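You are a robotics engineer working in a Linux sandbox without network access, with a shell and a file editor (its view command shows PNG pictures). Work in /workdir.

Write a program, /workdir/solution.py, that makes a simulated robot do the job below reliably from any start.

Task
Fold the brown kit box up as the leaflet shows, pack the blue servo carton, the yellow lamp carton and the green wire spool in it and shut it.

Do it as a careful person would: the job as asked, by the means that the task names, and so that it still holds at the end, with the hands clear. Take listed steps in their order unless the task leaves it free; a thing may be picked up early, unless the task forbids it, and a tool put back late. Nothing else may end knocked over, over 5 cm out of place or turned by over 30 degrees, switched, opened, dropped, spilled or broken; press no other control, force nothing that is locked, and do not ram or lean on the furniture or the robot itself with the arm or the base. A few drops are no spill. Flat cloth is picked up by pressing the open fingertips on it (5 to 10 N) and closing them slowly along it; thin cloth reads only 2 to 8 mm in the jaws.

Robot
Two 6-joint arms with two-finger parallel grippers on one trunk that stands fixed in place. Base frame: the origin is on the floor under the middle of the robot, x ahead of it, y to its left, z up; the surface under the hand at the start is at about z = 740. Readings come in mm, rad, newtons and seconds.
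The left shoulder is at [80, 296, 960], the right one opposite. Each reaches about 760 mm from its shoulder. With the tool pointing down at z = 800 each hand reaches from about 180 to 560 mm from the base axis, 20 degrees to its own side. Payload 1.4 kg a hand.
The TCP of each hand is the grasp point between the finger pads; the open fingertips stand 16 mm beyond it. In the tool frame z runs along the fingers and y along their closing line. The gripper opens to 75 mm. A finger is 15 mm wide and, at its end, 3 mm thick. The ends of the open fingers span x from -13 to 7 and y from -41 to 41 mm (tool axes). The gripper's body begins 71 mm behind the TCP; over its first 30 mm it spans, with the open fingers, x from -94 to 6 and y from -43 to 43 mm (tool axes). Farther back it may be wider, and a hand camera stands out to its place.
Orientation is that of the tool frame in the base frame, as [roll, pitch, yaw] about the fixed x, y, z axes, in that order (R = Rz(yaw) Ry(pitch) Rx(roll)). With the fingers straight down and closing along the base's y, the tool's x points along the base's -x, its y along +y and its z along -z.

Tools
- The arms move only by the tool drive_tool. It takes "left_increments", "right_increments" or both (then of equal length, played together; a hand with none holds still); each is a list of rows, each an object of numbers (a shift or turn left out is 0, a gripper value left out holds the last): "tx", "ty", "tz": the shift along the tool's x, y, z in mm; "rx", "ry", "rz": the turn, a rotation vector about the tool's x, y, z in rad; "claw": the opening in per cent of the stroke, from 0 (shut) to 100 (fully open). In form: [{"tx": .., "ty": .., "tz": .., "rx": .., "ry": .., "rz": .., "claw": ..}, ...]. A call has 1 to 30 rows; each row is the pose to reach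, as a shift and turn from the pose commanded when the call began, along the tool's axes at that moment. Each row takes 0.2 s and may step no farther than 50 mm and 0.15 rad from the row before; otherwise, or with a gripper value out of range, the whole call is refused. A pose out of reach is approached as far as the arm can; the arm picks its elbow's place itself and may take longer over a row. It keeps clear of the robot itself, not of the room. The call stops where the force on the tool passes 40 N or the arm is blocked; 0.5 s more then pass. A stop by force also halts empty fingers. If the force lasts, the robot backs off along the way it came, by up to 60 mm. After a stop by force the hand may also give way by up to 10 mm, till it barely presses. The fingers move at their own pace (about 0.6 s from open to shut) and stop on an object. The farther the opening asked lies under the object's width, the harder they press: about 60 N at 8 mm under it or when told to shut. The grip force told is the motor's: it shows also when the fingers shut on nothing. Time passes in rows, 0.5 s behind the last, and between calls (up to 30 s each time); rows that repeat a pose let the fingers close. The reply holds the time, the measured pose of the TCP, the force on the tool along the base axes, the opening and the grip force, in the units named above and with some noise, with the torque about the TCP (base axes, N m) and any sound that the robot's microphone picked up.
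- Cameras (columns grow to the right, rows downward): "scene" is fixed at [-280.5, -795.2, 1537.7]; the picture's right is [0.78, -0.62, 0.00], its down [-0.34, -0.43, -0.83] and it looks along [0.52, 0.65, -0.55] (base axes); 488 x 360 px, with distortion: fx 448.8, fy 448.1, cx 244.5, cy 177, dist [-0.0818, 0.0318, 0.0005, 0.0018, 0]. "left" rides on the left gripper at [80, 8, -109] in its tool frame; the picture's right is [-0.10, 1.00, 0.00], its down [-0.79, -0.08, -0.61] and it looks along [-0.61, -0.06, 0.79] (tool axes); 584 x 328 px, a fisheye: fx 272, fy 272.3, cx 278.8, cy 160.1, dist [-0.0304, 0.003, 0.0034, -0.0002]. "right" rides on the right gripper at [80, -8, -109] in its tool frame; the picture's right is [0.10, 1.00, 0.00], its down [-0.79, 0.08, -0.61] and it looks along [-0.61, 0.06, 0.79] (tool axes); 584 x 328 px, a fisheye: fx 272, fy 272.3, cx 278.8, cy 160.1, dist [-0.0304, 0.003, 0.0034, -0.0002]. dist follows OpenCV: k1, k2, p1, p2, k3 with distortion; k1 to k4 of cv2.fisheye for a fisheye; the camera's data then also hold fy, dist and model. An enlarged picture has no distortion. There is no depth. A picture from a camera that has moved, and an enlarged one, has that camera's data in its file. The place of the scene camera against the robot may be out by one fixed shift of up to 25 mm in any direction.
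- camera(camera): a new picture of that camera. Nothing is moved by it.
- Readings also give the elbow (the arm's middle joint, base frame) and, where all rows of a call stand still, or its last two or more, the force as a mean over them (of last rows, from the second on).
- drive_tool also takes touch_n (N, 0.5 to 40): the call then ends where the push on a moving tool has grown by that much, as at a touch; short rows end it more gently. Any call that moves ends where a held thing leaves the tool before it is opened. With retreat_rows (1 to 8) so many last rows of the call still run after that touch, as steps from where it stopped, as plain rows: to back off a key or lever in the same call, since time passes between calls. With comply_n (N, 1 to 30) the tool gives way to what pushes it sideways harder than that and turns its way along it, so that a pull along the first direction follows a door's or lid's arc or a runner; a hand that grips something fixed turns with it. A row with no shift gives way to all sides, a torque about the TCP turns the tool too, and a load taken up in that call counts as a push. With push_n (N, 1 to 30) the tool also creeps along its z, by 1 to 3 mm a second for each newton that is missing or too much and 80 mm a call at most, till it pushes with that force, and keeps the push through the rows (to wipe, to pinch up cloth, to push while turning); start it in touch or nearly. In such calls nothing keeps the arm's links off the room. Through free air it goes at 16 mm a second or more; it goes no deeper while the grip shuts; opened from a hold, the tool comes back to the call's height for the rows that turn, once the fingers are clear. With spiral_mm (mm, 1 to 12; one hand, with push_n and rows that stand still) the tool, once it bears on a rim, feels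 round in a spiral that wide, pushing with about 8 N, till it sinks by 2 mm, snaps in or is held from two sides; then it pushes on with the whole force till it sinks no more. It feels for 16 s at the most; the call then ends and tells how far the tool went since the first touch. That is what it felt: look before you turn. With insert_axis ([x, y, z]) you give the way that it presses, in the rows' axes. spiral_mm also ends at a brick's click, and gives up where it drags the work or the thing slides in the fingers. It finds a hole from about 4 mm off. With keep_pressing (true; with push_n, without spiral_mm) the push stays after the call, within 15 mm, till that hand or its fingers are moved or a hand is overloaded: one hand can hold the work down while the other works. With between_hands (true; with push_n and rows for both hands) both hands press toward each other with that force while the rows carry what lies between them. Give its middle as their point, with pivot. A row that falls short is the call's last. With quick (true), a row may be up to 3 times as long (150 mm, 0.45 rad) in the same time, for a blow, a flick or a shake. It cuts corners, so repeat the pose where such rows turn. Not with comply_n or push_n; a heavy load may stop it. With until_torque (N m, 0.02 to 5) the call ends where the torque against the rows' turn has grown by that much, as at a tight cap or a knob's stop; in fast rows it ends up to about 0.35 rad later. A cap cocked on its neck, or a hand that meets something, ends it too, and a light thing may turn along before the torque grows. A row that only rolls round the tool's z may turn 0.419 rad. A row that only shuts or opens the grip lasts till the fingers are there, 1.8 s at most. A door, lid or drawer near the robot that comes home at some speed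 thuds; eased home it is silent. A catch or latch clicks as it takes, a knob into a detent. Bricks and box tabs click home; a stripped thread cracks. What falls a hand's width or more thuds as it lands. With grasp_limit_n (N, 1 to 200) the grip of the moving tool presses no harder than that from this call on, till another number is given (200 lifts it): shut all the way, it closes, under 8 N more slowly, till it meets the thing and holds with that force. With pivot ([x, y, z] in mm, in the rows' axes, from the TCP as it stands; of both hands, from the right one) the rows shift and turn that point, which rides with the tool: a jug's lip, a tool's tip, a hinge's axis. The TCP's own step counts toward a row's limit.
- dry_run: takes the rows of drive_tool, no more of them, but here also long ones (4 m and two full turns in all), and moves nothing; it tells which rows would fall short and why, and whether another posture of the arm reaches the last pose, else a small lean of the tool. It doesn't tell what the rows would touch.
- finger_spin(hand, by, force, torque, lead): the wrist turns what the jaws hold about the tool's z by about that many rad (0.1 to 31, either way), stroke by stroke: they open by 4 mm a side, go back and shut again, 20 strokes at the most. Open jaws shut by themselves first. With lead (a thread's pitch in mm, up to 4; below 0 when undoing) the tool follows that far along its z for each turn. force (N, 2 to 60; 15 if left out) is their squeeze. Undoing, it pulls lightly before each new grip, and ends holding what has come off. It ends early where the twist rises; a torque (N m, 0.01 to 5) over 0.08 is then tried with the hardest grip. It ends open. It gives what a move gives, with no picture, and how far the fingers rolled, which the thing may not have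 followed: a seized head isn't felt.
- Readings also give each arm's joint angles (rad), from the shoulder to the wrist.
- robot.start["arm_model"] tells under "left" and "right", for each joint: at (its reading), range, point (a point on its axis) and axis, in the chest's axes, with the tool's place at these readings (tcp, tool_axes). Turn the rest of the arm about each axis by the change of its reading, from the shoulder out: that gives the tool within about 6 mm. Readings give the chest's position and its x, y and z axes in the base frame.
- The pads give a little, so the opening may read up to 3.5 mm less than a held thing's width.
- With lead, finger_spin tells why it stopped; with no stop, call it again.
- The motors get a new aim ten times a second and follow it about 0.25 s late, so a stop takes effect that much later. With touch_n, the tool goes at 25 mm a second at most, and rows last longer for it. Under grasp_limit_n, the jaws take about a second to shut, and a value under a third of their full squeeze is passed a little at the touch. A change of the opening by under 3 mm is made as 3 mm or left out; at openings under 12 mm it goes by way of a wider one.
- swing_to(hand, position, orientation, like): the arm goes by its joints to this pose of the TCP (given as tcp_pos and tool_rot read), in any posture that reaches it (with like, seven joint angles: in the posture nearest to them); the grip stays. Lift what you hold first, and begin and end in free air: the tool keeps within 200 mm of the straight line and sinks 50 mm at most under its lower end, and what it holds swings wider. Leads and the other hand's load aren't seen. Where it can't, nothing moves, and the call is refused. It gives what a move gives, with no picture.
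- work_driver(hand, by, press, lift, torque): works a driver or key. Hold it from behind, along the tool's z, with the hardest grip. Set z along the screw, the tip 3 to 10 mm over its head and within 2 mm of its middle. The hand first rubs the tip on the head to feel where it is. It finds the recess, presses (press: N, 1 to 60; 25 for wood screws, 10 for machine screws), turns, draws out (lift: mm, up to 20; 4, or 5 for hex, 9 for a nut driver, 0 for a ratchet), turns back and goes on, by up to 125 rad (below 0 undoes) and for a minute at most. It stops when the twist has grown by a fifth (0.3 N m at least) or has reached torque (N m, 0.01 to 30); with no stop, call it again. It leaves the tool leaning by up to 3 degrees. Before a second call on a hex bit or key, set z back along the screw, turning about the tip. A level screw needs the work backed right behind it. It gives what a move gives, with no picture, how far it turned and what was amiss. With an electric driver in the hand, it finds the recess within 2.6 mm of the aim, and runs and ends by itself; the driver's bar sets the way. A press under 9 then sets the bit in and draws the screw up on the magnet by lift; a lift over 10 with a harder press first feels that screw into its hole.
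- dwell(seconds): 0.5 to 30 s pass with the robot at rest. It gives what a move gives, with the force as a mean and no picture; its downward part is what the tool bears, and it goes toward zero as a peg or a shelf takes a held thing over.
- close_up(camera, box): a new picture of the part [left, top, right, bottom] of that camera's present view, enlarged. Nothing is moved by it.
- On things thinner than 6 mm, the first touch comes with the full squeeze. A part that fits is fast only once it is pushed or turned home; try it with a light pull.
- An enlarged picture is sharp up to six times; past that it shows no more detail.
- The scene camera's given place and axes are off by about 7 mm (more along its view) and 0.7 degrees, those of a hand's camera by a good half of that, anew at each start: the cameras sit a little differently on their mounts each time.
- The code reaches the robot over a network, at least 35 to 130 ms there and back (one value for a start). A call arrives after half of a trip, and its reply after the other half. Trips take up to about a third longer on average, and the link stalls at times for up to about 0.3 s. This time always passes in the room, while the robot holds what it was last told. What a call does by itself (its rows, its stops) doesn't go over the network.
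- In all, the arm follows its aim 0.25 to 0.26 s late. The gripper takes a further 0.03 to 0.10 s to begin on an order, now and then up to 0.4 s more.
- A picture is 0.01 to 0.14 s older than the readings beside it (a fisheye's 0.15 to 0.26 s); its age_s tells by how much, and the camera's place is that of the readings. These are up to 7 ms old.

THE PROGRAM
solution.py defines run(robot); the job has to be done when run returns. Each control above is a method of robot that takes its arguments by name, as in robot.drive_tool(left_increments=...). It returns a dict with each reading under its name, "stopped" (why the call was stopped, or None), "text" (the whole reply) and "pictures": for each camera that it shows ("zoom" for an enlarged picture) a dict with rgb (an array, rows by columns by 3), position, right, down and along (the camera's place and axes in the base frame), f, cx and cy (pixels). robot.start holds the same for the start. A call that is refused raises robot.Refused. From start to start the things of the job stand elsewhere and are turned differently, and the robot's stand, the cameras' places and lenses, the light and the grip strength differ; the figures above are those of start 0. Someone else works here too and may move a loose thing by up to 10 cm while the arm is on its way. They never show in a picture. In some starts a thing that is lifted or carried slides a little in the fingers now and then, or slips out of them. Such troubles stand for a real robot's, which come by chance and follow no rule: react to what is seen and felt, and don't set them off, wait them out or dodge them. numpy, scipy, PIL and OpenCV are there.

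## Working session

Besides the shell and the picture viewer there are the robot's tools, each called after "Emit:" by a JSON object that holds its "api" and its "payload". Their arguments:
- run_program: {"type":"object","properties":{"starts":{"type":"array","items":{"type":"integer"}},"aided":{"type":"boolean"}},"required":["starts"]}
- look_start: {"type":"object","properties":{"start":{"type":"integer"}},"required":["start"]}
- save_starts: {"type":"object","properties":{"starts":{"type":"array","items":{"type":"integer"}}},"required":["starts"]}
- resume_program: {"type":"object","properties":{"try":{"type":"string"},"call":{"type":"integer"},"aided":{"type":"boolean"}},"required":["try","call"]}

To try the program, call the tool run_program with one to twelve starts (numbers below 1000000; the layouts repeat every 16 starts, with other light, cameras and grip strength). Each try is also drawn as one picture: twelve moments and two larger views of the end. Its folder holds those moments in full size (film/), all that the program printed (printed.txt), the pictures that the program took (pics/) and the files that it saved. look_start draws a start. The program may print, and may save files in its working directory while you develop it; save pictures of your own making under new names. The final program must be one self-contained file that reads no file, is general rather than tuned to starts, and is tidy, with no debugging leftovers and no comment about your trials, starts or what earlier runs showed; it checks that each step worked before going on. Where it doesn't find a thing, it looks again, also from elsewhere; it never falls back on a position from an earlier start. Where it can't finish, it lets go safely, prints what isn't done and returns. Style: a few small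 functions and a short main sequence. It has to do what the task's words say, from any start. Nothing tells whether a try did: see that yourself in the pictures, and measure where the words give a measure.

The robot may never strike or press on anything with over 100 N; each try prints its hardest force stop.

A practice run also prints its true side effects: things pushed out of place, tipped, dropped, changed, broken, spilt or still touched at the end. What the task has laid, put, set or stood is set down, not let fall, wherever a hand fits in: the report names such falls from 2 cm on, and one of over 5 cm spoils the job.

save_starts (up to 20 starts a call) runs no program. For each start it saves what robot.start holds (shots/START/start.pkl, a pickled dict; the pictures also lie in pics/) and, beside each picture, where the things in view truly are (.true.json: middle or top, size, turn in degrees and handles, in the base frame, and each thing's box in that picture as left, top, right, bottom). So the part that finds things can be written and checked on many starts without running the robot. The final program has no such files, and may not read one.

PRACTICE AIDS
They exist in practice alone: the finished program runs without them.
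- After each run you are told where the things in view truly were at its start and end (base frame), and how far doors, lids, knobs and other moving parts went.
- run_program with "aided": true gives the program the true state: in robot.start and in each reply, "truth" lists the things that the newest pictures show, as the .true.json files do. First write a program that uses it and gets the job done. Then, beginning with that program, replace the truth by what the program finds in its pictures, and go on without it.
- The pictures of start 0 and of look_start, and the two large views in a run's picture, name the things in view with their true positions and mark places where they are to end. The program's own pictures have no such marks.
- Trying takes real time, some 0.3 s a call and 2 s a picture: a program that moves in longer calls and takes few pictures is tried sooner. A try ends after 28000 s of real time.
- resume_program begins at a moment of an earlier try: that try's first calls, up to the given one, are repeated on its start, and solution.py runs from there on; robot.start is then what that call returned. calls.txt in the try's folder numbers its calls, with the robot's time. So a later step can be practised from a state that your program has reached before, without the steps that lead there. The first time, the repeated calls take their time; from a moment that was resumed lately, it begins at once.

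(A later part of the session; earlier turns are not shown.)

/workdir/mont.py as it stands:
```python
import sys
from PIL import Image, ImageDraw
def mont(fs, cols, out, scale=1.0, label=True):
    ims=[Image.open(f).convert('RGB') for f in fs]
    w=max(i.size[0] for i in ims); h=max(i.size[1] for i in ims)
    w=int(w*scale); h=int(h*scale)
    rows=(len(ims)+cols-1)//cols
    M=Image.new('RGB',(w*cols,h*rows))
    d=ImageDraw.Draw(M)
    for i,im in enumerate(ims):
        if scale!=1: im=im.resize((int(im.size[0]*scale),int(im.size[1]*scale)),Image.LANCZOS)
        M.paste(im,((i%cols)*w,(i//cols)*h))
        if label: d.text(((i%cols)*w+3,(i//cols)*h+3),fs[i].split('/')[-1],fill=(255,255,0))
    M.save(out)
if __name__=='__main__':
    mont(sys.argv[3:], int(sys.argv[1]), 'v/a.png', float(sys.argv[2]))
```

Emit:
{"api": "run_program", "payload": {"starts": [0], "aided": true}}

```text
start 0: the program ran to its end; ended at 139 s after 191 calls; force stops 0; side effects: none; picture: runs/005_start0/film.png
truly, at the start (base frame, mm): brown kit box middle [432.0, -23.0, 741.0], turned 163.0 degrees; blue servo carton middle [386.0, 298.0, 751.0], turned 152.0 degrees; brown kit box inside top [432.0, -25.0, 743.0], turned 163.0 degrees; yellow lamp carton middle [528.0, 266.0, 750.0], turned -165.0 degrees; green wire spool middle [699.0, 191.0, 751.0], turned -28.0 degrees; brown kit box right back ear middle [290.0, -89.0, 741.0], turned to 0.0 degrees (shut 90.0, open 0.0); brown kit box right side middle [322.0, 11.0, 741.0], turned to 0.0 degrees (shut 90.0, open 0.0); brown kit box right front ear middle [354.0, 114.0, 741.0], turned to -0.0 degrees (shut 90.0, open 0.0); brown kit box right lid wing middle [269.0, -192.0, 741.0], turned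 to 0.0 degrees (shut 90.0, open 0.0); brown kit box back wall middle [400.0, -124.0, 741.0], turned to -0.0 degrees (shut 90.0, open 0.0); brown kit box inner wall middle [480.0, 129.0, 741.0], turned to 0.0 degrees (shut 90.0, open 0.0); brown kit box wall top middle [472.0, 104.0, 741.0], turned to -0.0 degrees (shut 90.0, open 0.0); brown kit box lid middle [370.0, -220.0, 741.0], turned to 0.0 degrees (shut 90.0, open 0.0); brown kit box front wall middle [464.0, 77.0, 741.0], turned to -0.0 degrees (shut 90.0, open 0.0); brown kit box left back ear middle [511.0, -158.0, 741.0], turned to 0.0 degrees (shut 90.0, open 0.0); brown kit box left side middle [542.0, -58.0, 741.0], turned to 0.0 degrees (shut 90.0, open 0.0)
truly, at the end (base frame, mm): brown kit box middle [432.0, -23.0, 741.0], turned 163.0 degrees; blue servo carton middle [386.0, 298.0, 751.0], turned 152.0 degrees; brown kit box inside top [432.0, -25.0, 743.0], turned 163.0 degrees; yellow lamp carton middle [528.0, 266.0, 750.0], turned -165.0 degrees; green wire spool middle [699.0, 191.0, 751.0], turned -28.0 degrees; brown kit box front wall middle [464.0, 77.0, 741.0], turned to -0.0 degrees (shut 90.0, open 0.0); brown kit box right front ear middle [354.0, 114.0, 741.0], turned to -0.0 degrees (shut 90.0, open 0.0); brown kit box right side middle [322.0, 11.0, 741.0], turned to 0.0 degrees (shut 90.0, open 0.0); brown kit box wall top middle [472.0, 104.0, 741.0], turned to -0.0 degrees (shut 90.0, open 0.0); brown kit box inner wall middle [480.0, 129.0, 741.0], turned to 0.0 degrees (shut 90.0, open 0.0); brown kit box back wall middle [400.0, -124.0, 741.0], turned to -0.0 degrees (shut 90.0, open 0.0); brown kit box right back ear middle [290.0, -89.0, 741.0], turned to 0.0 degrees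 (shut 90.0, open 0.0); brown kit box left front ear middle [574.0, 45.0, 741.0], turned to -0.0 degrees (shut 90.0, open 0.0); brown kit box left side middle [542.0, -58.0, 741.0], turned to 0.0 degrees (shut 90.0, open 0.0); brown kit box left back ear middle [511.0, -158.0, 741.0], turned to 0.0 degrees (shut 90.0, open 0.0); brown kit box lid flap middle [342.0, -312.0, 741.0], turned to 0.0 degrees (shut 90.0, open 0.0)
truly, parts that move: brown kit box right back ear turns from 90 (shut) to 0 (open) degrees: 0 at the start, 0 to 0 on the way, 0 at the end; brown kit box right side turns from 90 (shut) to 0 (open) degrees: 0 at the start, 0 to 0 on the way, 0 at the end; brown kit box right front ear turns from 90 (shut) to 0 (open) degrees: -0 at the start, -0 to -0 on the way, -0 at the end; brown kit box right lid wing turns from 90 (shut) to 0 (open) degrees: 0 at the start, 0 to 0 on the way, 0 at the end; brown kit box back wall turns from 90 (shut) to 0 (open) degrees: -0 at the start, -0 to -0 on the way, -0 at the end; brown kit box inner wall turns from 90 (shut) to 0 (open) degrees: 0 at the start, 0 to 0 on the way, 0 at the end; brown kit box wall top turns from 90 (shut) to 0 (open) degrees: -0 at the start, -0 to -0 on the way, -0 at the end; brown kit box lid turns from 90 (shut) to 0 (open) degrees: 0 at the start, 0 to 0 on the way, 0 at the end
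refused 1 it found no way there; nothing moved
refused 4 it found no way there; nothing moved
refused 6 it found no way there; nothing moved
refused 9 it found no way there; nothing moved
refused 14 it found no way there; nothing moved
refused 15 it found no way there; nothing moved
refused 0 it found no way there; nothing moved
refused 1 it found no way there; nothing moved
refused 4 it found no way there; nothing moved
refused 9 it found no way there; nothing moved
refused 11 it found no way there; nothing moved
refused 12 it found no way there; nothing moved
refused 13 it found no way there; nothing moved
refused 15 it found no way there; nothing moved
```

```bash
cd /workdir; d=$(ls -d runs/* | tail -1); echo $d; python3 mont.py 4 0.75 $(ls $d/pics/*.png | tail -n +4 | head -12)
```

```text
runs/005_start0
```

View /workdir/v/a.png

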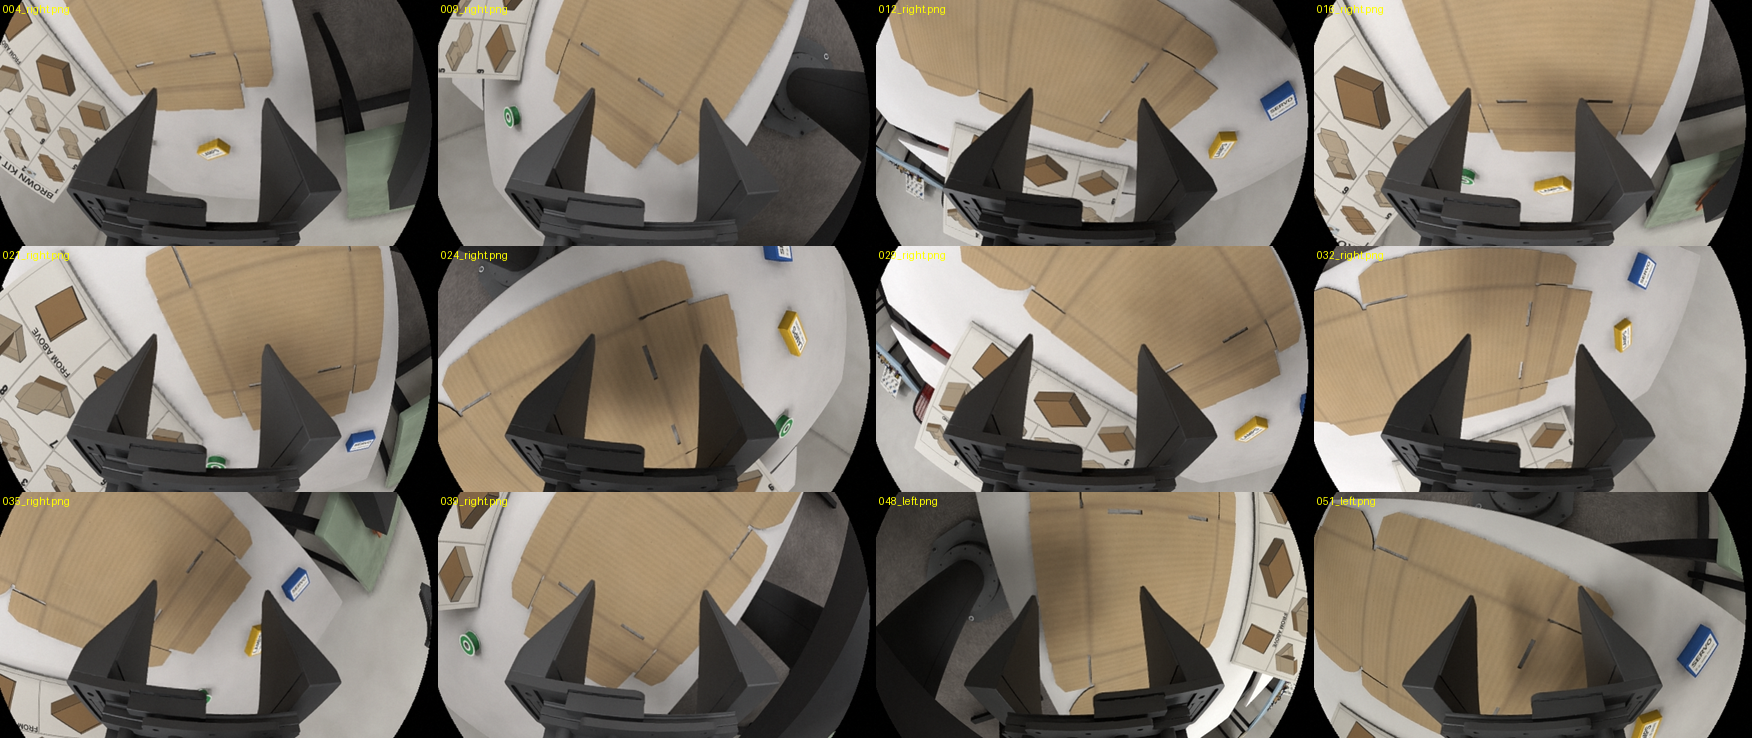

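```bash
cd /workdir; cat > an1.py <<'EOF'
import pickle, numpy as np
from scipy.spatial.transform import Rotation as Rot
np.set_printoptions(precision=3,suppress=True,linewidth=200)
log=pickle.load(open('runs/005_start0/log.pkl','rb'))
S=log[0][1]
def T_of(r,h):
    T=np.eye(4); T[:3,3]=r[h+'_tcp_pos']; T[:3,:3]=Rot.from_euler('xyz',r[h+'_tool_rot']).as_matrix(); return T
def fk(h,q):
    m=S['arm_model'][h]; T=np.eye(4)
    for i in range(7):
        if i==2: continue
        R=Rot.from_rotvec(np.array(m['axis'][i])/np.linalg.norm(m['axis'][i])*(q[i]-m['at'][i])).as_matrix()
        A=np.eye(4); A[:3,:3]=R; A[:3,3]=m['point'][i]-R@m['point'][i]; T=T@A
    E=np.eye(4); E[:3,3]=m['tcp']; E[:3,:3]=np.array(m['tool_axes']).T
    T=T@E; T[2,3]+=960; return T
from scipy.optimize import least_squares
def ik(h,T,q0):
    def f(q):
        A=fk(h,q); return np.r_[A[:3,3]-T[:3,3],200*Rot.from_matrix(A[:3,:3].T@T[:3,:3]).as_rotvec()]
    return least_squares(f,q0).x
for h in ('left','right'):
    print(h,fk(h,np.zeros(7)).round(2))
for e in log:
    if e[0]=='swing':
        _,h,p,R,r=e
        q=np.array(r[h+'_joint angles']); T=T_of(r,h); F=fk(h,q)
        Tc=np.eye(4); Tc[:3,3]=p; Tc[:3,:3]=R
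        qc=ik(h,Tc,q)
        print(h,'fk err',(F[:3,3]-T[:3,3]).round(1),'off',(T[:3,3]-p).round(1),'q',np.delete(q,2),'dq',np.delete((q-qc)*1000,2).round(0))
for e in log:
    if e[0]=='step0':
        r=e[1]; Tc=np.eye(4); Tc[:3,:3]=np.diag([-1,1,-1.]); Tc[:3,3]=[400,50,850]
    if e[0]=='step':
        _,ax,d,r=e
        D=np.eye(4); i='xyz'.index(ax[1])
        if ax[0]=='t': D[i,3]=d
        else: D[:3,:3]=Rot.from_rotvec(np.eye(3)[i]*d).as_matrix()
        Tc=Tc@D; q=np.array(r['left_joint angles']); qc=ik('left',Tc,q)
        if ax in('tx','tz','rx'): print(ax,d,(np.array(r['left_tcp_pos'])-Tc[:3,3]).round(1),np.delete((q-qc)*1000,2).round(0),r['left_force'],r['left_torque'])
EOF
python3 an1.py
```

```text
left [[   1.     -0.      0.     64.01]
 [   0.     -0.     -1.    133.7 ]
 [   0.      1.     -0.   1542.95]
 [   0.      0.      0.      1.  ]]
right [[   1.     -0.     -0.     64.17]
 [   0.     -0.      1.   -133.7 ]
 [  -0.     -1.     -0.   1543.04]
 [   0.      0.      0.      1.  ]]
right fk err [-0.2 -0.  -0.1] off [-0.6 -0.2  1.6] q [0.998 0.614 1.408 0.829 1.836 0.098] dq [-1. -4.  0.  4. -3.  7.]
right fk err [-0.4 -0.2 -0.3] off [ 0.7 -1.   0.9] q [ 1.103  1.117  0.784  1.288  2.126 -0.469] dq [-3. -3.  2.  2. -4.  5.]
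right fk err [-0.3  0.1  0.3] off [ 0.9  0.2 -1.6] q [0.867 0.665 1.408 0.934 1.876 0.897] dq [ -0.   9. -10.   6.   1.   2.]
right fk err [-0.2  0.2  0.2] off [-1.  -0.7  1.9] q [ 0.674  0.822  1.255  0.806  1.599 -0.363] dq [ 2. -9.  7.  0.  4.  4.]
right fk err [-0.2 -0.3 -0. ] off [0.6 0.4 2.1] q [ 0.55   0.998  0.834  1.255  1.728 -0.243] dq [ -2. -10.   9.  -6.  -6.  -5.]
right fk err [-0.2 -0.  -0.2] off [ 1.5 -0.5 -2.7] q [0.646 0.803 1.574 0.503 1.166 1.396] dq [-2.  9. -6. -0.  1. -5.]
right fk err [-0.1 -0.   0.3] off [-0.8 -3.1 -4.1] q [0.663 0.731 1.325 0.981 1.962 0.433] dq [-6.  6.  4.  2. -5.  1.]
right fk err [-0.5  0.3  0.3] off [-0.8  1.8 -2.3] q [0.646 0.389 1.843 0.511 1.337 0.993] dq [ 8.  7. -4.  0.  5. -2.]
right fk err [0.4 0.3 0.7] off [0.3 0.5 1.9] q [0.546 0.963 0.846 1.312 1.091 0.216] dq [ 2. -7.  1. -3.  3.  5.]
right fk err [ 0.1 -0.3  0.2] off [-0.5  1.2  1.1] q [ 0.855  1.101  0.665  1.532  1.843 -0.906] dq [ 1.  1. -8.  5. -1.  3.]
left fk err [-0.3 -0.2  0. ] off [-0.6 -0.8  1.5] q [ 0.988  0.668  1.726  0.688  1.871 -0.848] dq [ 3. -5.  2. -0. -0.  5.]
left fk err [ 0.1 -0.2  0. ] off [0.  1.1 2.1] q [0.511 1.012 1.173 1.326 1.292 0.646] dq [-0. -5. -1.  5.  4. -5.]
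left fk err [ 0.1  0.2 -0.1] off [ 1.2 -2.2  0.6] q [0.719 0.483 1.77  0.536 1.705 1.218] dq [ 0.  3. -6. -3. -3. -2.]
left fk err [-0.1  0.3  0.4] off [-0.4  1.4  1.2] q [0.592 0.717 1.319 1.091 1.693 0.937] dq [ -0. -15.  19. -11.   6.   1.]
left fk err [0.3 0.3 0.4] off [1.2 1.  2. ] q [0.417 0.756 1.48  0.824 1.4   1.187] dq [-3. -5. -2.  3.  4. -7.]
left fk err [-0.1 -0.5  0.3] off [-2.  -2.6  1.8] q [0.84  1.056 0.689 1.098 2.005 0.054] dq [  4. -15.  20. -14. -10.  -0.]
left fk err [-0.6 -0.2 -0.4] off [-0.1 -0.9 -2.2] q [0.648 0.592 1.845 0.37  1.122 1.517] dq [ 4.  7. -1. -5.  3. -2.]
left fk err [ 0.3  0.2 -0. ] off [-0.2 -0.1  2.1] q [0.56  0.654 1.635 0.503 1.623 1.009] dq [-2. -9.  9. -8. -4.  3.]
tx 3 [ 2.1  2.4 -0.9] [-7.  2.  1. -2.  3. -3.] [1.3, -0.3, 1.1] [0.03, -0.04, 0.04]
tx 3 [ 1.   2.7 -3.5] [-5. 10.  0. -0.  3. -6.] [0.8, -0.6, 0.5] [0.03, 0.01, -0.02]
tx 3 [ 1.4  2.5 -1.9] [-5.  7. -3.  2.  3. -9.] [1.3, 0.0, -0.3] [0.0, 0.03, 0.0]
tx 3 [ 1.2  2.9 -2.3] [-6.  4.  1. -0.  3. -9.] [4.8, -2.4, 0.1] [0.03, 0.02, -0.02]
tx 3 [ 0.4  2.6 -2.9] [-3.  5.  5. -3.  3. -7.] [0.6, -0.7, 0.0] [0.03, 0.02, -0.03]
tx -3 [ 0.3  1.4 -0.5] [-2. -4.  8. -7.  3. -4.] [-1.1, 0.0, 0.2] [-0.01, -0.05, 0.01]
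tx -3 [1.  0.4 2. ] [-2. -7.  6. -5.  3. -0.] [-1.0, 0.7, -0.9] [-0.02, -0.04, -0.01]
tx -3 [-0.6  0.2  0.7] [  2. -10.  14.  -9.   3.   2.] [-1.0, 0.0, -0.8] [0.02, -0.04, -0.01]
tx -3 [-0.7 -0.5  1.7] [  2. -10.  11.  -8.   3.   2.] [-2.8, 1.3, -0.9] [0.0, -0.03, 0.0]
tx -3 [-0.7 -1.1  0.6] [  4.  -9.  11. -11.   3.   4.] [-0.7, 0.8, 0.3] [0.01, -0.05, 0.01]
tx -3 [ 0.3 -0.8  1.2] [ 2. -7.  6. -6.  3.  2.] [-4.2, 2.7, 0.0] [-0.03, 0.0, 0.02]
tx -3 [-0.3 -1.3  1.5] [ 4. -8.  6. -5.  3.  4.] [-1.9, 0.3, -0.6] [0.03, -0.04, 0.04]
tx -3 [-0.3  0.   1.3] [ 2. -9. 11. -9.  3.  0.] [-1.8, 0.2, 0.3] [0.0, -0.01, 0.0]
tx -3 [ 0.1 -1.1  1.8] [ 2. -8.  4. -5.  3.  2.] [-2.5, 1.3, -0.7] [0.01, -0.05, 0.06]
tx -3 [-0.2 -0.6  1.6] [ 2. -8.  5. -4.  3.  2.] [-3.9, 2.5, -1.3] [0.02, -0.01, 0.0]
tx 3 [ 0.2  0.5 -1.3] [ 1.  2. -0. -1.  3. -1.] [1.1, -1.4, 0.1] [0.01, 0.01, 0.01]
tx 3 [ 0.2  1.7 -2.1] [-2.  7. -1.  2.  3. -5.] [1.1, -1.5, 0.0] [0.02, 0.01, -0.02]
tx 3 [ 0.6  1.8 -2.6] [-3.  6.  1. -2.  3. -6.] [2.7, -0.8, 0.8] [0.03, 0.03, 0.03]
tx 3 [ 0.8  2.6 -2.9] [-5.  7.  1. -0.  3. -9.] [1.5, -0.8, -0.1] [-0.03, 0.02, 0.0]
tx 3 [ 0.5  2.3 -2.9] [-3.  7.  3. -3.  3. -6.] [2.1, -1.2, -0.2] [0.05, -0.01, -0.04]
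tz 3 [-1.1  0.7 -1. ] [ 1. -0.  2.  0.  3.  1.] [-2.0, 0.4, -0.6] [0.03, -0.01, 0.03]
tz 3 [ 0.1 -0.4  1.5] [ 2. -3. -2.  2.  3.  1.] [0.7, -1.2, -0.8] [0.04, 0.02, 0.0]
tz 3 [ 0.3 -0.9  2.6] [ 2. -6. -0.  1.  2.  1.] [2.8, -0.9, 0.6] [0.04, 0.04, -0.03]
tz 3 [ 1.2 -1.1  4. ] [ 2. -8. -5.  2.  2.  1.] [-0.7, -0.7, 0.5] [0.02, -0.01, 0.0]
tz 3 [ 1.4 -1.2  3.7] [ 1. -6. -6.  3.  2.  1.] [-0.1, -0.6, 0.7] [0.05, 0.01, 0.02]
tz -3 [ 0.5 -1.3  0.6] [ 2. -3.  0. -5.  2.  1.] [-2.0, 1.2, -0.1] [0.03, -0.06, 0.03]
tz -3 [ 0.2  0.1 -0.4] [ 1.  1.  2. -2.  2.  1.] [-0.7, 0.5, -0.1] [-0.02, -0.02, 0.02]
tz -3 [-0.3  0.  -3.3] [ 1.  4.  9. -9.  2.  1.] [-0.3, 0.1, -0.1] [-0.02, 0.0, 0.02]
tz -3 [-0.7  0.1 -4.7] [  1.   7.   8. -10.   2.   1.] [0.0, 0.2, -0.6] [0.02, 0.0, 0.01]
tz -3 [-0.4  0.3 -4.6] [ 1.  9.  3. -6.  2.  1.] [-2.8, 1.3, -0.7] [0.04, -0.03, 0.02]
tz -3 [-1.6 -0.8 -5.7] [ 4. 11.  5. -8.  2.  1.] [-3.1, 2.6, -0.1] [-0.02, -0.07, -0.03]
tz -3 [-0.3  0.5 -4.7] [ 1. 10.  2. -5.  2.  1.] [-3.3, 1.2, -0.6] [-0.03, -0.06, 0.03]
tz -3 [ 0.   0.8 -4.5] [ 1.  9.  5. -7.  2.  1.] [1.8, -1.6, -0.3] [0.03, -0.02, 0.05]
tz -3 [-0.6  0.7 -6. ] [  1.  12.   7. -10.   2.   1.] [-0.3, -0.7, -1.2] [0.0, -0.02, 0.04]
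tz -3 [-0.7  1.  -4.3] [ 1.  7.  8. -7.  2.  1.] [-4.2, 1.8, 0.4] [-0.01, -0.01, 0.02]
tz 3 [-0.4 -0.1 -1.1] [ 2.  3. -0.  1.  2.  1.] [0.1, -0.6, -0.1] [0.05, -0.01, -0.01]
tz 3 [0.4 0.1 0.1] [ 1.  0. -2.  2.  2.  1.] [-2.4, 2.0, 0.4] [0.02, -0.04, 0.03]
tz 3 [ 0.8 -0.2  1.4] [ 1. -2. -3.  0.  2.  1.] [0.3, -0.2, 0.7] [0.01, 0.02, 0.05]
tz 3 [ 0.6 -1.1  1.6] [ 2. -3. -2. -2.  2.  1.] [-1.4, 0.8, 0.9] [0.0, 0.0, 0.0]
tz 3 [ 1.  -0.6  3.1] [ 1. -5. -3.  1.  2.  1.] [0.0, -1.3, 0.2] [0.02, 0.0, 0.0]
rx 0.012 [-0.2 -0.4  0.6] [ 3.  2. -4.  4.  5.  4.] [-2.3, 1.3, -0.4] [-0.01, 0.03, 0.02]
rx 0.012 [-2.2 -0.1 -2.8] [ 4.  1. 10. -5.  6.  6.] [-0.4, -0.8, 0.2] [0.06, 0.0, 0.03]
rx 0.012 [-1.2  0.2 -3.6] [ 3.  6.  4. -2.  5.  6.] [-2.8, 1.1, -0.2] [-0.02, -0.03, 0.08]
rx 0.012 [-1.   0.  -3.1] [ 2.  4.  4. -4.  1.  6.] [2.4, -1.7, 0.1] [0.01, -0.03, 0.03]
rx 0.012 [-0.7  0.3 -2.3] [ 1.  3.  4. -3.  5.  1.] [2.2, -1.9, 0.0] [0.03, 0.0, 0.04]
rx -0.012 [-0.6  0.1 -0.8] [-2. -1.  6. -5. -3. -3.] [-0.8, -0.7, -0.5] [0.0, 0.03, 0.02]
rx -0.012 [ 0.3 -0.1  0.4] [-2. -1. -1.  0. -4. -1.] [-0.5, 1.1, -0.5] [-0.03, 0.01, -0.01]
rx -0.012 [0.9 0.4 1. ] [-5. -1. -2.  0. -8. -5.] [-1.4, 1.1, -0.3] [-0.03, -0.01, 0.0]
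rx -0.012 [0.6 1.1 0.9] [ -4.  -9.  11. -10.  -4.  -7.] [-0.3, 0.8, -0.5] [-0.02, 0.0, 0.0]
rx -0.012 [0.2 0.7 1.3] [ -3. -11.  13. -11.  -7.  -6.] [-0.9, 0.8, 0.1] [-0.01, 0.0, -0.05]
rx -0.012 [0.5 0.8 0.7] [-3. -5.  3. -4. -3. -7.] [-2.2, 2.0, -0.8] [-0.01, -0.03, -0.01]
rx -0.012 [0.4 0.3 1.2] [-1. -6.  6. -6. -4. -4.] [-3.4, 2.4, -0.2] [-0.11, -0.04, -0.02]
rx -0.012 [1.4 0.7 2. ] [ -5. -10.  10. -11.  -8.  -5.] [-1.4, 1.5, 0.1] [0.0, -0.02, -0.02]
rx -0.012 [ 0.1 -0.1  1.5] [-2. -9.  9. -8. -5. -4.] [-1.5, 0.2, -0.5] [-0.02, -0.02, -0.02]
rx -0.012 [1.3 0.5 1.8] [-3. -5. -0. -1. -5. -8.] [3.6, -1.5, -0.1] [-0.03, 0.05, 0.01]
rx 0.012 [ 0.9  1.7 -0.5] [-2.  1. -1.  1.  3. -2.] [2.9, -2.3, -0.5] [0.04, -0.01, 0.0]
rx 0.012 [ 1.1  1.1 -1.7] [ -2.  11. -11.   7.   6.  -0.] [2.1, -1.6, 1.0] [0.01, 0.01, -0.02]
rx 0.012 [-0.6  0.9 -3.7] [ 1. 15. -8.  8.  4.  1.] [-2.6, 1.0, -1.1] [0.04, -0.05, 0.06]
rx 0.012 [-0.7 -0.5 -3. ] [ 4.  6.  0. -1.  6.  7.] [2.1, -2.4, 0.2] [0.03, 0.05, 0.04]
rx 0.012 [-0.4  0.2 -2.1] [ 1.  7. -1. -1.  2.  6.] [1.7, -0.6, 0.1] [-0.01, 0.0, -0.01]
```

```bash
mkdir -p /workdir/dev && cd /workdir/dev && cat > vis0.py <<'EOF'
import numpy as np, cv2
from scipy.spatial.transform import Rotation as Rot
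from scipy.ndimage import map_coordinates
def T_of(r,h):
    T=np.eye(4); T[:3,3]=r[h+'_tcp_pos']; T[:3,:3]=Rot.from_euler('xyz',r[h+'_tool_rot']).as_matrix(); return T
def cam_T(p):
    T=np.eye(4); R=np.array([p['right'],p['down'],p['along']]).T
    u,_,vt=np.linalg.svd(R); T[:3,:3]=u@vt; T[:3,3]=p['position']; return T
def se3(v):
    T=np.eye(4); T[:3,:3]=Rot.from_rotvec(v[3:6]).as_matrix(); T[:3,3]=v[:3]; return T
def log6(T): return np.r_[T[:3,3],Rot.from_matrix(T[:3,:3]).as_rotvec()]
inv=np.linalg.inv
def app(T,P): return np.asarray(P)@T[:3,:3].T+T[:3,3]
def project(p,P):
    x,y,z=P[...,0],P[...,1],P[...,2]
    m=p.get('model')
    if m=='fisheye':
        r=np.hypot(x,y)+1e-9; t=np.arctan2(r,z); k=p['dist']; t2=t*t
        s=t*(1+t2*(k[0]+t2*(k[1]+t2*(k[2]+t2*k[3]))))/r
        s=np.where(t<1.5,s,1e3)
        a,b=x*s,y*s
    else:
        z=np.maximum(z,1e-3); a,b=x/z,y/z
        if m=='radial':
            k=p['dist']; r2=np.minimum(a*a+b*b,1.); g=1+r2*(k[0]+r2*(k[1]+r2*k[4]))
            a,b=a*g+2*k[2]*a*b+k[3]*(r2+2*a*a), b*g+k[2]*(r2+2*b*b)+2*k[3]*a*b
    return np.stack([p['f']*a+p['cx'],p.get('fy',p['f'])*b+p['cy']],-1)
HALF=np.array([(0,322.8),(70,322.8),(80.6,283),(87,283),(87,276),(126.5,260),(126.5,181),(120,168),(113,156),(104,145.5),(95,138.5),(87,136),(87,130),(91.5,130),(91.5,78.5),(94.5,78.5),(94.5,133),(127,133),(137,113),(137,78.5),(139,78.5),(139,-78.5),(137,-78.5),(137,-117.5),(127,-137.5),(94.5,-137.5),(94.5,-78.5),(91.5,-78.5),(91.5,-129.5),(87.5,-129.5),(85,-182),(67,-182),(65,-185),(35,-185),(33,-182),(0,-182)])
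SLOT=np.array([(32,-72.5),(32,-77),(68,-77),(68,-72.5),(32,-72.5)])
def samples(half,slot,step=4):
    P=[];N=[];I=[]
    k=0
    for line in (half,slot):
        for a,b in zip(line[:-1],line[1:]):
            L=np.linalg.norm(b-a); d=(b-a)/L; n=np.array([-d[1],d[0]])
            if L>=6:
                for t in np.linspace(2.5,L-2.5,max(1,int(L/step))):
                    q=a+d*t
                    for s in (1,-1):
                        P.append([s*q[0],q[1],3]); N.append([s*n[0],n[1],0]); I.append((k,t/L,s))
            k+=1
    return np.array(P),np.array(N),np.array(I)
def feature(rgb):
    f=rgb.astype('f4')
    lum=f.mean(-1); sat=(f.max(-1)-f.min(-1))/(lum+1)
    m=(lum>np.percentile(lum,60))
    ratio=f[...,0]/(f[...,2]+1)
    k=np.percentile(ratio[m],5) if m.any() else 1
    k=min(k,1.25)
    return f[...,0]-k*f[...,2], lum
def search(p,F,L,Tc,P,N,rng):
    Ti=inv(Tc)
    uv=project(p,app(Ti,P)); un=project(p,app(Ti,P+0.5*N)); ut=project(p,app(Ti,P+0.5*np.cross(N,[0,0,1])))
    t=ut-uv; t/=np.linalg.norm(t,axis=1,keepdims=True)+1e-9
    n=np.c_[-t[:,1],t[:,0]]; n*=np.sign(((un-uv)*n).sum(1))[:,None]
    s=np.arange(-rng-3,rng+3.01,0.5)
    q=uv[:,None]+s[None,:,None]*n[:,None]
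    h,w=F.shape
    ok=(q[...,0].min(1)>1)&(q[...,0].max(1)<w-2)&(q[...,1].min(1)>1)&(q[...,1].max(1)<h-2)
    prof=np.mean([map_coordinates(F,[q[...,1]+k*t[:,None,1],q[...,0]+k*t[:,None,0]],order=1,mode='nearest') for k in (-1,0,1)],0)
    g=(prof[:,:-4]-prof[:,4:])
    g=g[:,4:-4]; ss=s[6:-6]
    j=np.clip(np.argmax(g,1),1,g.shape[1]-2); r=np.arange(len(P))
    a,b,c=g[r,j-1],g[r,j],g[r,j+1]
    d=ss[j]+0.5*np.clip(0.5*(a-c)/np.minimum(a-2*b+c,-1e-6),-1,1)
    e=uv+d[:,None]*n
    out=e+5*n; lo=map_coordinates(L,[out[:,1],out[:,0]],order=1,mode='nearest')
    ins=e-3*n; li=map_coordinates(L,[ins[:,1],ins[:,0]],order=1,mode='nearest')
    ok&=(b>12)&(lo>0.6*li)
    return ok,e,n
def fit(p,Tc,P,N,rngs=(30,20,12,8,5,3,2.5,2.5)):
    F,L=feature(p['rgb'])
    for rng in rngs:
        ok,e,n=search(p,F,L,Tc,P,N,rng)
        Q,e,n=P[ok],e[ok],n[ok]
        res=lambda v: ((project(p,app(inv(Tc@se3(v)),Q))-e)*n).sum(1)
        v=np.zeros(6); sc=np.array([1,1,1,.004,.004,.004])
        for it in range(6):
            r=res(v); J=np.array([(res(v+np.eye(6)[i]*sc*0.1)-r)/0.1 for i in range(6)]).T
            s=max(0.4,rng/6); w=1/(1+(r/s)**2)**2/s**2
            v=v-sc*np.linalg.solve(J.T@(w[:,None]*J)+np.eye(6)*0.02,J.T@(w*r))
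        Tc=Tc@se3(v)
    r=res(v)
    return Tc,dict(n=len(r),good=(abs(r)<0.8).sum(),rms=np.sqrt(np.mean(r[abs(r)<0.8]**2)),ok=ok,e=e,nrm=n,r=r,cov=np.sqrt(np.diag(inv(J.T@(w[:,None]*J)+np.eye(6)*0.02)))*sc)
def draw(p,Tc,P,info=None,s=2):
    im=cv2.resize(p['rgb'],None,fx=s,fy=s,interpolation=cv2.INTER_CUBIC)
    for u in project(p,app(inv(Tc),P)):
        if abs(u).max()<5000: cv2.circle(im,(int((u[0]+.5)*s),int((u[1]+.5)*s)),1,(255,0,0),-1)
    return im
def box_T(truth):
    b=[t for t in truth if t['name']=='brown kit box'][0]
    T=se3(np.r_[b['centre'][0],b['centre'][1],740,0,0,np.radians(b['yaw'])]); return T
EOF
cat > an2.py <<'EOF'
import pickle,sys
from vis0 import *
from PIL import Image
np.set_printoptions(precision=2,suppress=True,linewidth=200)
log=pickle.load(open('../runs/005_start0/log.pkl','rb'))
B=box_T(log[0][1]['truth'])
P,N,I=samples(HALF,SLOT)
ims=[];out=[]
for e in log:
    if e[0]=='pic':
        _,h,r,c=e; p=c['pictures'][h]
        T0=inv(B)@cam_T(p)
        T,info=fit(p,T0,P,N)
        Tt=T_of(r,h); M=inv(Tt)@cam_T(p)
        true=B@T@inv(M)
        print(h,info['n'],info['good'],round(info['rms'],2),'dpos',true[:3,3]-Tt[:3,3],'drot(base)',np.degrees(Rot.from_matrix(true[:3,:3]@Tt[:3,:3].T).as_rotvec()),'sd',info['cov'][:3], 'q',np.delete(r[h+'_joint angles'],2))
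        ims.append(draw(p,T,P,s=1)); out.append((h,r,true))
pickle.dump(out,open('cal0.pkl','wb'))
ims=ims[:9]
Image.fromarray(np.vstack([np.hstack(ims[i:i+3]) for i in range(0,9,3)])).save('../v/a.png')
EOF
python3 an2.py
```

```text
right 213 210 0.23 dpos [ 8.81 -1.33 -9.81] drot(base) [-1.26  1.05  1.39] sd [0.63 0.41 0.36] q [1.   0.61 1.41 0.83 1.84 0.1 ]
right 203 199 0.27 dpos [  9.07  -1.43 -13.16] drot(base) [-1.29  1.81  0.85] sd [0.77 0.33 0.39] q [ 1.1   1.11  0.78  1.29  2.13 -0.47]
right 268 258 0.27 dpos [ 9.17 -6.48 -8.44] drot(base) [-1.4   1.43  0.91] sd [0.43 0.27 0.14] q [0.87 0.67 1.41 0.93 1.88 0.9 ]
right 206 199 0.24 dpos [ 5.79  2.58 -9.03] drot(base) [-0.45  1.04  1.36] sd [0.46 0.21 0.16] q [ 0.67  0.82  1.25  0.81  1.6  -0.36]
right 259 253 0.25 dpos [ 6.61  2.65 -9.32] drot(base) [-0.02  1.31  1.14] sd [0.32 0.3  0.18] q [ 0.55  1.    0.83  1.25  1.73 -0.24]
right 210 181 0.2 dpos [  6.66  -7.77 -12.02] drot(base) [-1.01  0.65  0.94] sd [0.23 0.41 0.12] q [0.65 0.8  1.57 0.5  1.17 1.4 ]
right 264 251 0.27 dpos [ 8.87 -4.02 -8.43] drot(base) [-0.72  1.45  0.82] sd [0.43 0.24 0.19] q [0.67 0.73 1.32 0.98 1.96 0.43]
right 290 271 0.25 dpos [  7.14  -3.85 -10.03] drot(base) [-1.02  0.76  1.23] sd [0.24 0.23 0.11] q [0.64 0.39 1.84 0.51 1.34 0.99]
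right 210 202 0.28 dpos [ 6.38  2.46 -8.23] drot(base) [-0.02  0.49  0.79] sd [0.5  0.42 0.2 ] q [0.55 0.96 0.85 1.31 1.09 0.22]
right 276 267 0.3 dpos [  1.63   2.52 -12.89] drot(base) [-0.05  1.47  0.9 ] sd [0.45 0.3  0.12] q [ 0.86  1.1   0.67  1.53  1.84 -0.91]
left 218 192 0.2 dpos [-6.08 -8.1  -1.75] drot(base) [-1.51 -3.08  1.6 ] sd [0.24 0.31 0.18] q [ 0.99  0.67  1.73  0.69  1.87 -0.85]
left 250 225 0.2 dpos [ -1.4   -5.28 -10.87] drot(base) [ 0.9  -4.    1.01] sd [0.26 0.21 0.21] q [0.51 1.01 1.18 1.32 1.29 0.65]
left 281 260 0.27 dpos [ 1.9  -7.09  1.39] drot(base) [-0.85 -3.42  2.08] sd [0.51 0.23 0.13] q [0.72 0.48 1.78 0.54 1.71 1.22]
left 260 231 0.29 dpos [ 1.3  -7.44 -3.61] drot(base) [ 0.07 -3.88  1.53] sd [0.39 0.38 0.16] q [0.59 0.73 1.3  1.1  1.69 0.94]
left 224 199 0.3 dpos [ 1.71 -3.88 -3.78] drot(base) [ 0.97 -3.46  1.88] sd [0.38 0.27 0.12] q [0.42 0.76 1.48 0.83 1.4  1.19]
left 186 172 0.21 dpos [-5.07 -7.72 -1.21] drot(base) [-1.95 -3.25  1.22] sd [0.59 0.86 0.41] q [0.84 1.06 0.69 1.1  2.   0.06]
left 206 186 0.27 dpos [-0.46 -7.97 -3.06] drot(base) [ 0.27 -2.93  2.17] sd [0.29 0.47 0.16] q [0.65 0.59 1.84 0.37 1.12 1.52]
left 261 225 0.3 dpos [ 1.15 -6.4   0.67] drot(base) [-0.44 -3.39  1.96] sd [0.33 0.19 0.09] q [0.56 0.65 1.64 0.5  1.62 1.01]
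```

View /workdir/v/a.png

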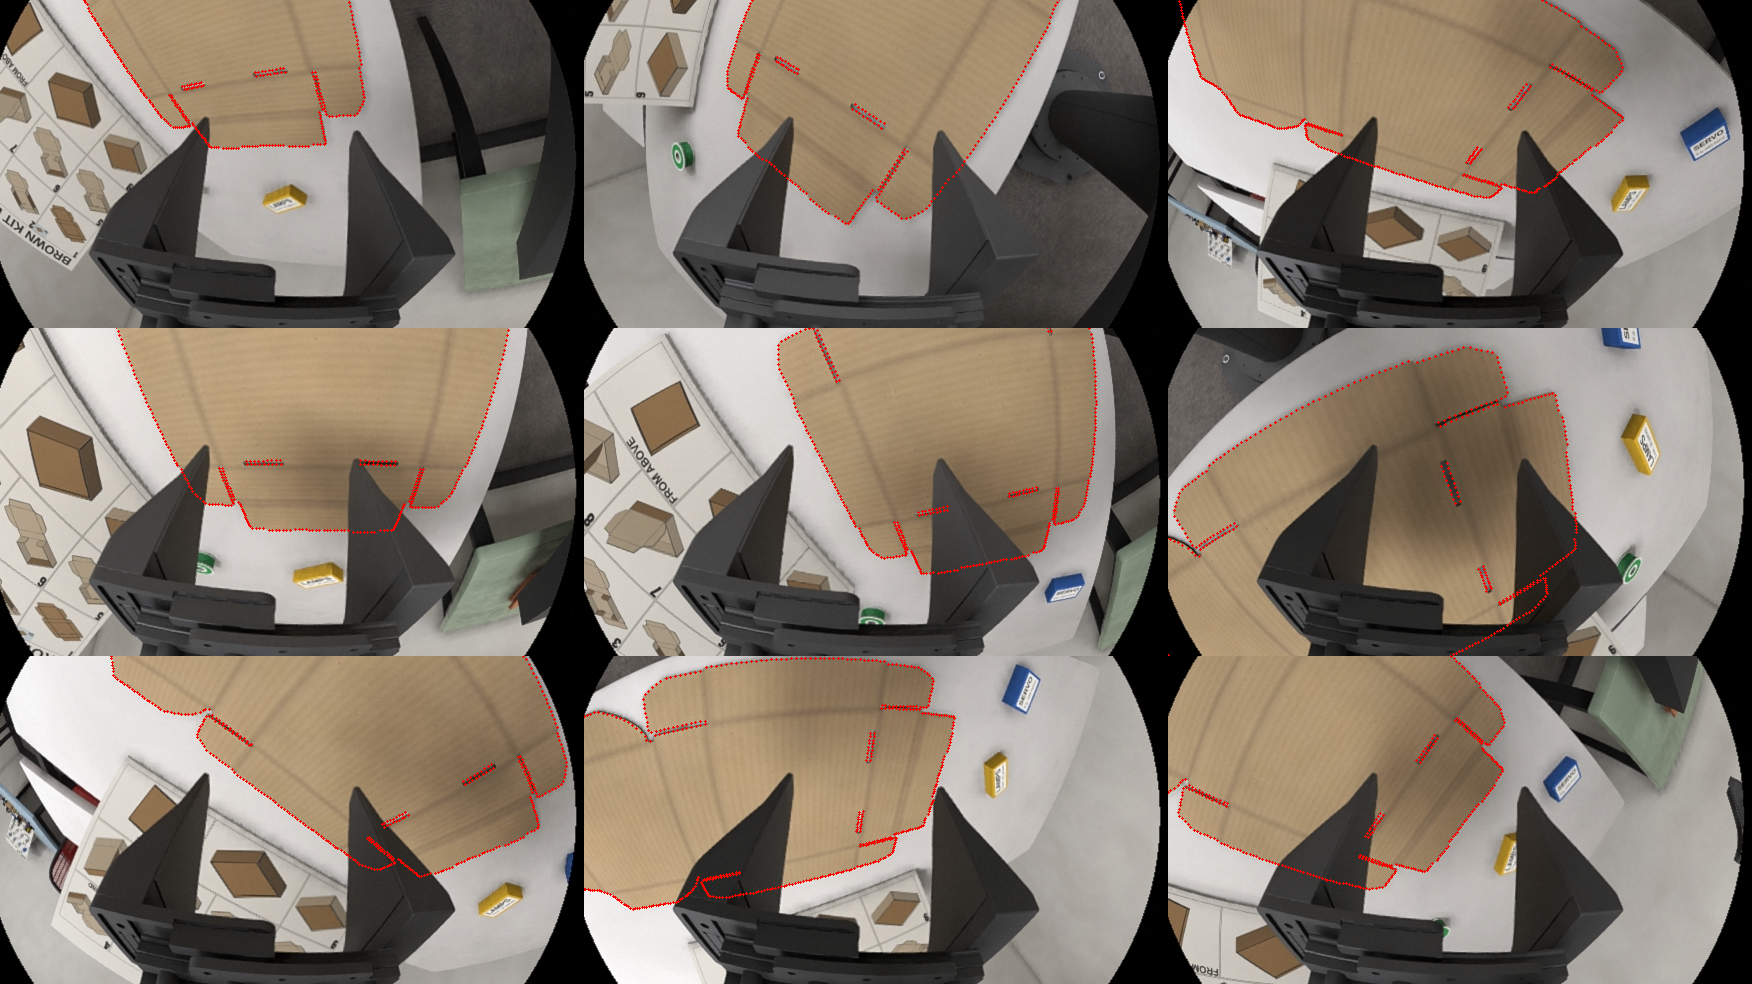

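```bash
cd /workdir/dev && cat > an3.py <<'EOF'
import pickle
from vis0 import *
from scipy.optimize import least_squares
np.set_printoptions(precision=2,suppress=True,linewidth=200)
log=pickle.load(open('../runs/005_start0/log.pkl','rb')); S=log[0][1]
data=pickle.load(open('cal0.pkl','rb'))
def fk(h,q,jac=False):
    m=S['arm_model'][h]; T=np.eye(4); ax=[]
    for k,i in enumerate((0,1,3,4,5,6)):
        a=np.array(m['axis'][i])/np.linalg.norm(m['axis'][i])
        ax.append((app(T,m['point'][i])+[0,0,960],T[:3,:3]@a))
        R=Rot.from_rotvec(a*(q[k]-m['at'][i])).as_matrix()
        A=np.eye(4); A[:3,:3]=R; A[:3,3]=m['point'][i]-R@m['point'][i]; T=T@A
    E=np.eye(4); E[:3,3]=m['tcp']; E[:3,:3]=np.array(m['tool_axes']).T
    T=T@E; T[2,3]+=960
    return (T,ax) if jac else T
for h in ('right','left'):
    D=[(np.delete(r[h+'_joint angles'],2),T_of(r,h),true) for hh,r,true in data if hh==h]
    def grav(q):
        T,ax=fk(h,q,True)
        ms=[(1.5,(ax[1][0]+ax[2][0])/2,2),(1.0,(ax[2][0]+ax[3][0])/2,3),(0.5,ax[4][0],4),(0.4,ax[5][0],5),(0.7,app(T,[-44,0,-90]),6)]
        return np.array([sum(np.cross(p-ax[j][0],[0,0,-9.81*m])@ax[j][1]/1000 for m,p,n in ms if j<n) for j in range(6)])
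    def res(x,flex):
        o=[]
        for q,Tr,true in D:
            dq=x[:6]+(x[15:21]*grav(q) if flex else 0)
            E=inv(fk(h,q))@fk(h,q+dq)
            Tm=se3(np.r_[x[12:14],0,0,0,0])@se3(np.r_[430,-23,0,0,0,x[14]])@se3([-430,23,0,0,0,0])@Tr@E@se3(x[6:12])
            e=log6(inv(Tm)@true); o+=list(e*[1,1,1,300,300,300])
        pr=np.r_[x[:6]/0.03,x[6:9]/3,x[9:12]/0.006,x[12:14]/.4,x[14]/0.005,x[15:21]/0.01]*0.5
        return np.r_[o,pr]
    for flex in (0,1):
        s=least_squares(res,np.zeros(21),args=(flex,))
        print(h,'dq',np.degrees(s.x[:6]),'mount',s.x[6:9],np.degrees(s.x[9:12]),'flex',s.x[15:21]*1000)
        print(s.fun[:-21].reshape(-1,6).std(0))
    print(s.fun[:-21].reshape(-1,6)); print(np.array([grav(q) for q,_,_ in D]))
EOF
python3 an3.py
```

```text
right dq [-0.71  0.39  0.31  0.72 -0.88 -1.5 ] mount [-7.96  0.    6.42] [ 0.37 -0.41 -0.06] flex [0. 0. 0. 0. 0. 0.]
[1.27 1.06 0.92 0.99 0.87 0.82]
right dq [-0.7   0.28 -0.28  0.71 -0.76 -1.53] mount [-7.99  0.35  7.8 ] [ 0.25 -0.34 -0.06] flex [ 0.    0.03  1.21 10.89  9.53  0.01]
[1.2  0.97 0.93 0.68 0.76 0.75]
[[ 1.49 -0.88  0.95 -0.78 -0.42 -0.79]
 [ 1.48 -1.7   2.21 -1.19  1.44 -0.2 ]
 [ 0.95  0.16  0.24  1.11  0.21  0.39]
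 [-0.87 -0.35 -0.16 -0.24 -0.53 -0.81]
 [-1.97  1.2  -1.29 -0.38 -0.24  0.03]
 [-1.44 -0.35 -0.98  0.74 -1.42  0.26]
 [ 0.1   0.9  -0.03  0.22 -0.51  1.58]
 [ 0.92  0.64 -0.17 -0.33  0.1  -1.18]
 [ 0.32  1.37 -0.31  0.34  0.75  0.26]
 [-1.19 -0.97 -0.23  0.61  0.48  0.43]]
[[ 0.   10.78  5.78  0.7  -0.17 -0.  ]
 [ 0.   13.09  5.29  0.12 -0.35  0.  ]
 [ 0.   10.81  5.44  0.43 -0.2  -0.  ]
 [ 0.   12.02  5.67  0.65 -0.02 -0.  ]
 [ 0.   12.79  5.48  0.29 -0.1   0.  ]
 [ 0.   11.27  5.03  0.64  0.25  0.  ]
 [ 0.   11.22  5.43  0.38 -0.25 -0.  ]
 [ 0.    8.91  5.61  0.87  0.14 -0.  ]
 [ 0.   12.55  5.41  0.22  0.3  -0.  ]
 [ 0.   12.84  5.1  -0.09 -0.18  0.  ]]
left dq [ 1.25 -0.36  1.45 -3.44  2.21  1.65] mount [-0.09 -1.66 -0.62] [ 0.52 -0.47 -0.05] flex [0. 0. 0. 0. 0. 0.]
[1.96 0.64 0.87 0.91 1.08 0.71]
left dq [ 1.35 -1.46  0.93 -3.28  2.33  1.88] mount [-0.73 -1.94  2.04] [ 0.57 -0.39 -0.06] flex [-0.    0.92  2.55  5.1   7.62  0.01]
[1.71 0.85 0.87 0.74 1.02 0.71]
[[-2.07 -1.31  0.94 -1.07  1.44 -0.21]
 [-0.2   1.32  1.11  1.3  -0.8  -1.14]
 [-0.95 -1.   -0.18 -0.43  0.36  0.05]
 [ 0.54  0.21 -0.71 -0.82  0.49 -0.55]
 [-1.19  0.89 -0.84  0.07  0.04 -0.52]
 [ 3.95  0.48 -1.07  0.53 -2.24  0.52]
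 [ 0.52 -0.41  1.17  0.    0.17  1.2 ]
 [-0.63 -0.25 -0.37  0.65  0.38  0.62]]
[[ 0.   10.01  4.64  0.3  -0.2   0.  ]
 [ 0.   11.73  4.37 -0.46  0.17  0.  ]
 [ 0.    9.51  5.48  0.8  -0.08 -0.  ]
 [ 0.   11.06  5.28  0.21 -0.08 -0.  ]
 [ 0.   11.02  5.07  0.34  0.11  0.  ]
 [ 0.   13.44  5.88  0.7  -0.27 -0.  ]
 [ 0.    9.81  4.97  0.76  0.27  0.  ]
 [ 0.   10.7   5.42  0.81 -0.03 -0.  ]]
```

```bash
cd /workdir; cat > solution.py <<'EOF'
import numpy as np, pickle, time
from scipy.spatial.transform import Rotation as Rot
def run(robot):
    log=[('start',robot.start)]
    R0 = np.diag([-1.,1,-1])
    def sw(h,p,R):
        return robot.swing_to(hand=h, position=list(p), orientation=list(Rot.from_matrix(R).as_euler('xyz')))
    b=[t for t in robot.start['truth'] if t['name']=='brown kit box'][0]
    c=np.array(b['centre'])
    sw('left',[250,400,1000],R0)
    h='right'
    for p,yaw,pitch in (([-60,0,130],0,20),([-60,-170,130],0,20),([-40,60,120],50,25),([-40,-200,120],-50,25),([0,-90,200],-10,30),([-20,120,110],0,25)):
        R=Rot.from_euler('z',yaw,degrees=True).as_matrix()@Rot.from_euler('y',pitch-20,degrees=True).as_matrix()@R0
        try: r=sw(h,c+p,R)
        except robot.Refused as e:
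            print('refused',p,e); continue
        r=robot.dwell(seconds=0.5)
        for box in ([60,0,300,240],[260,0,500,240]):
            log.append(('blank',h,r,robot.close_up(camera=h,box=box)))
    sw('right',[300,-300,950],R0)
    h='left'
    sw(h,c+[-30,-60,30],Rot.from_euler('z',-60,degrees=True).as_matrix()@R0)
    for claw in (100,50,5):
        r=robot.drive_tool(left_increments=[{'claw':claw}]*4)
        log.append(('finger',h,r,robot.close_up(camera=h,box=[165,90,375,300]),robot.camera(camera=h)))
    pickle.dump(log,open('log.pkl','wb'))
EOF
```

```text
(no output)
```

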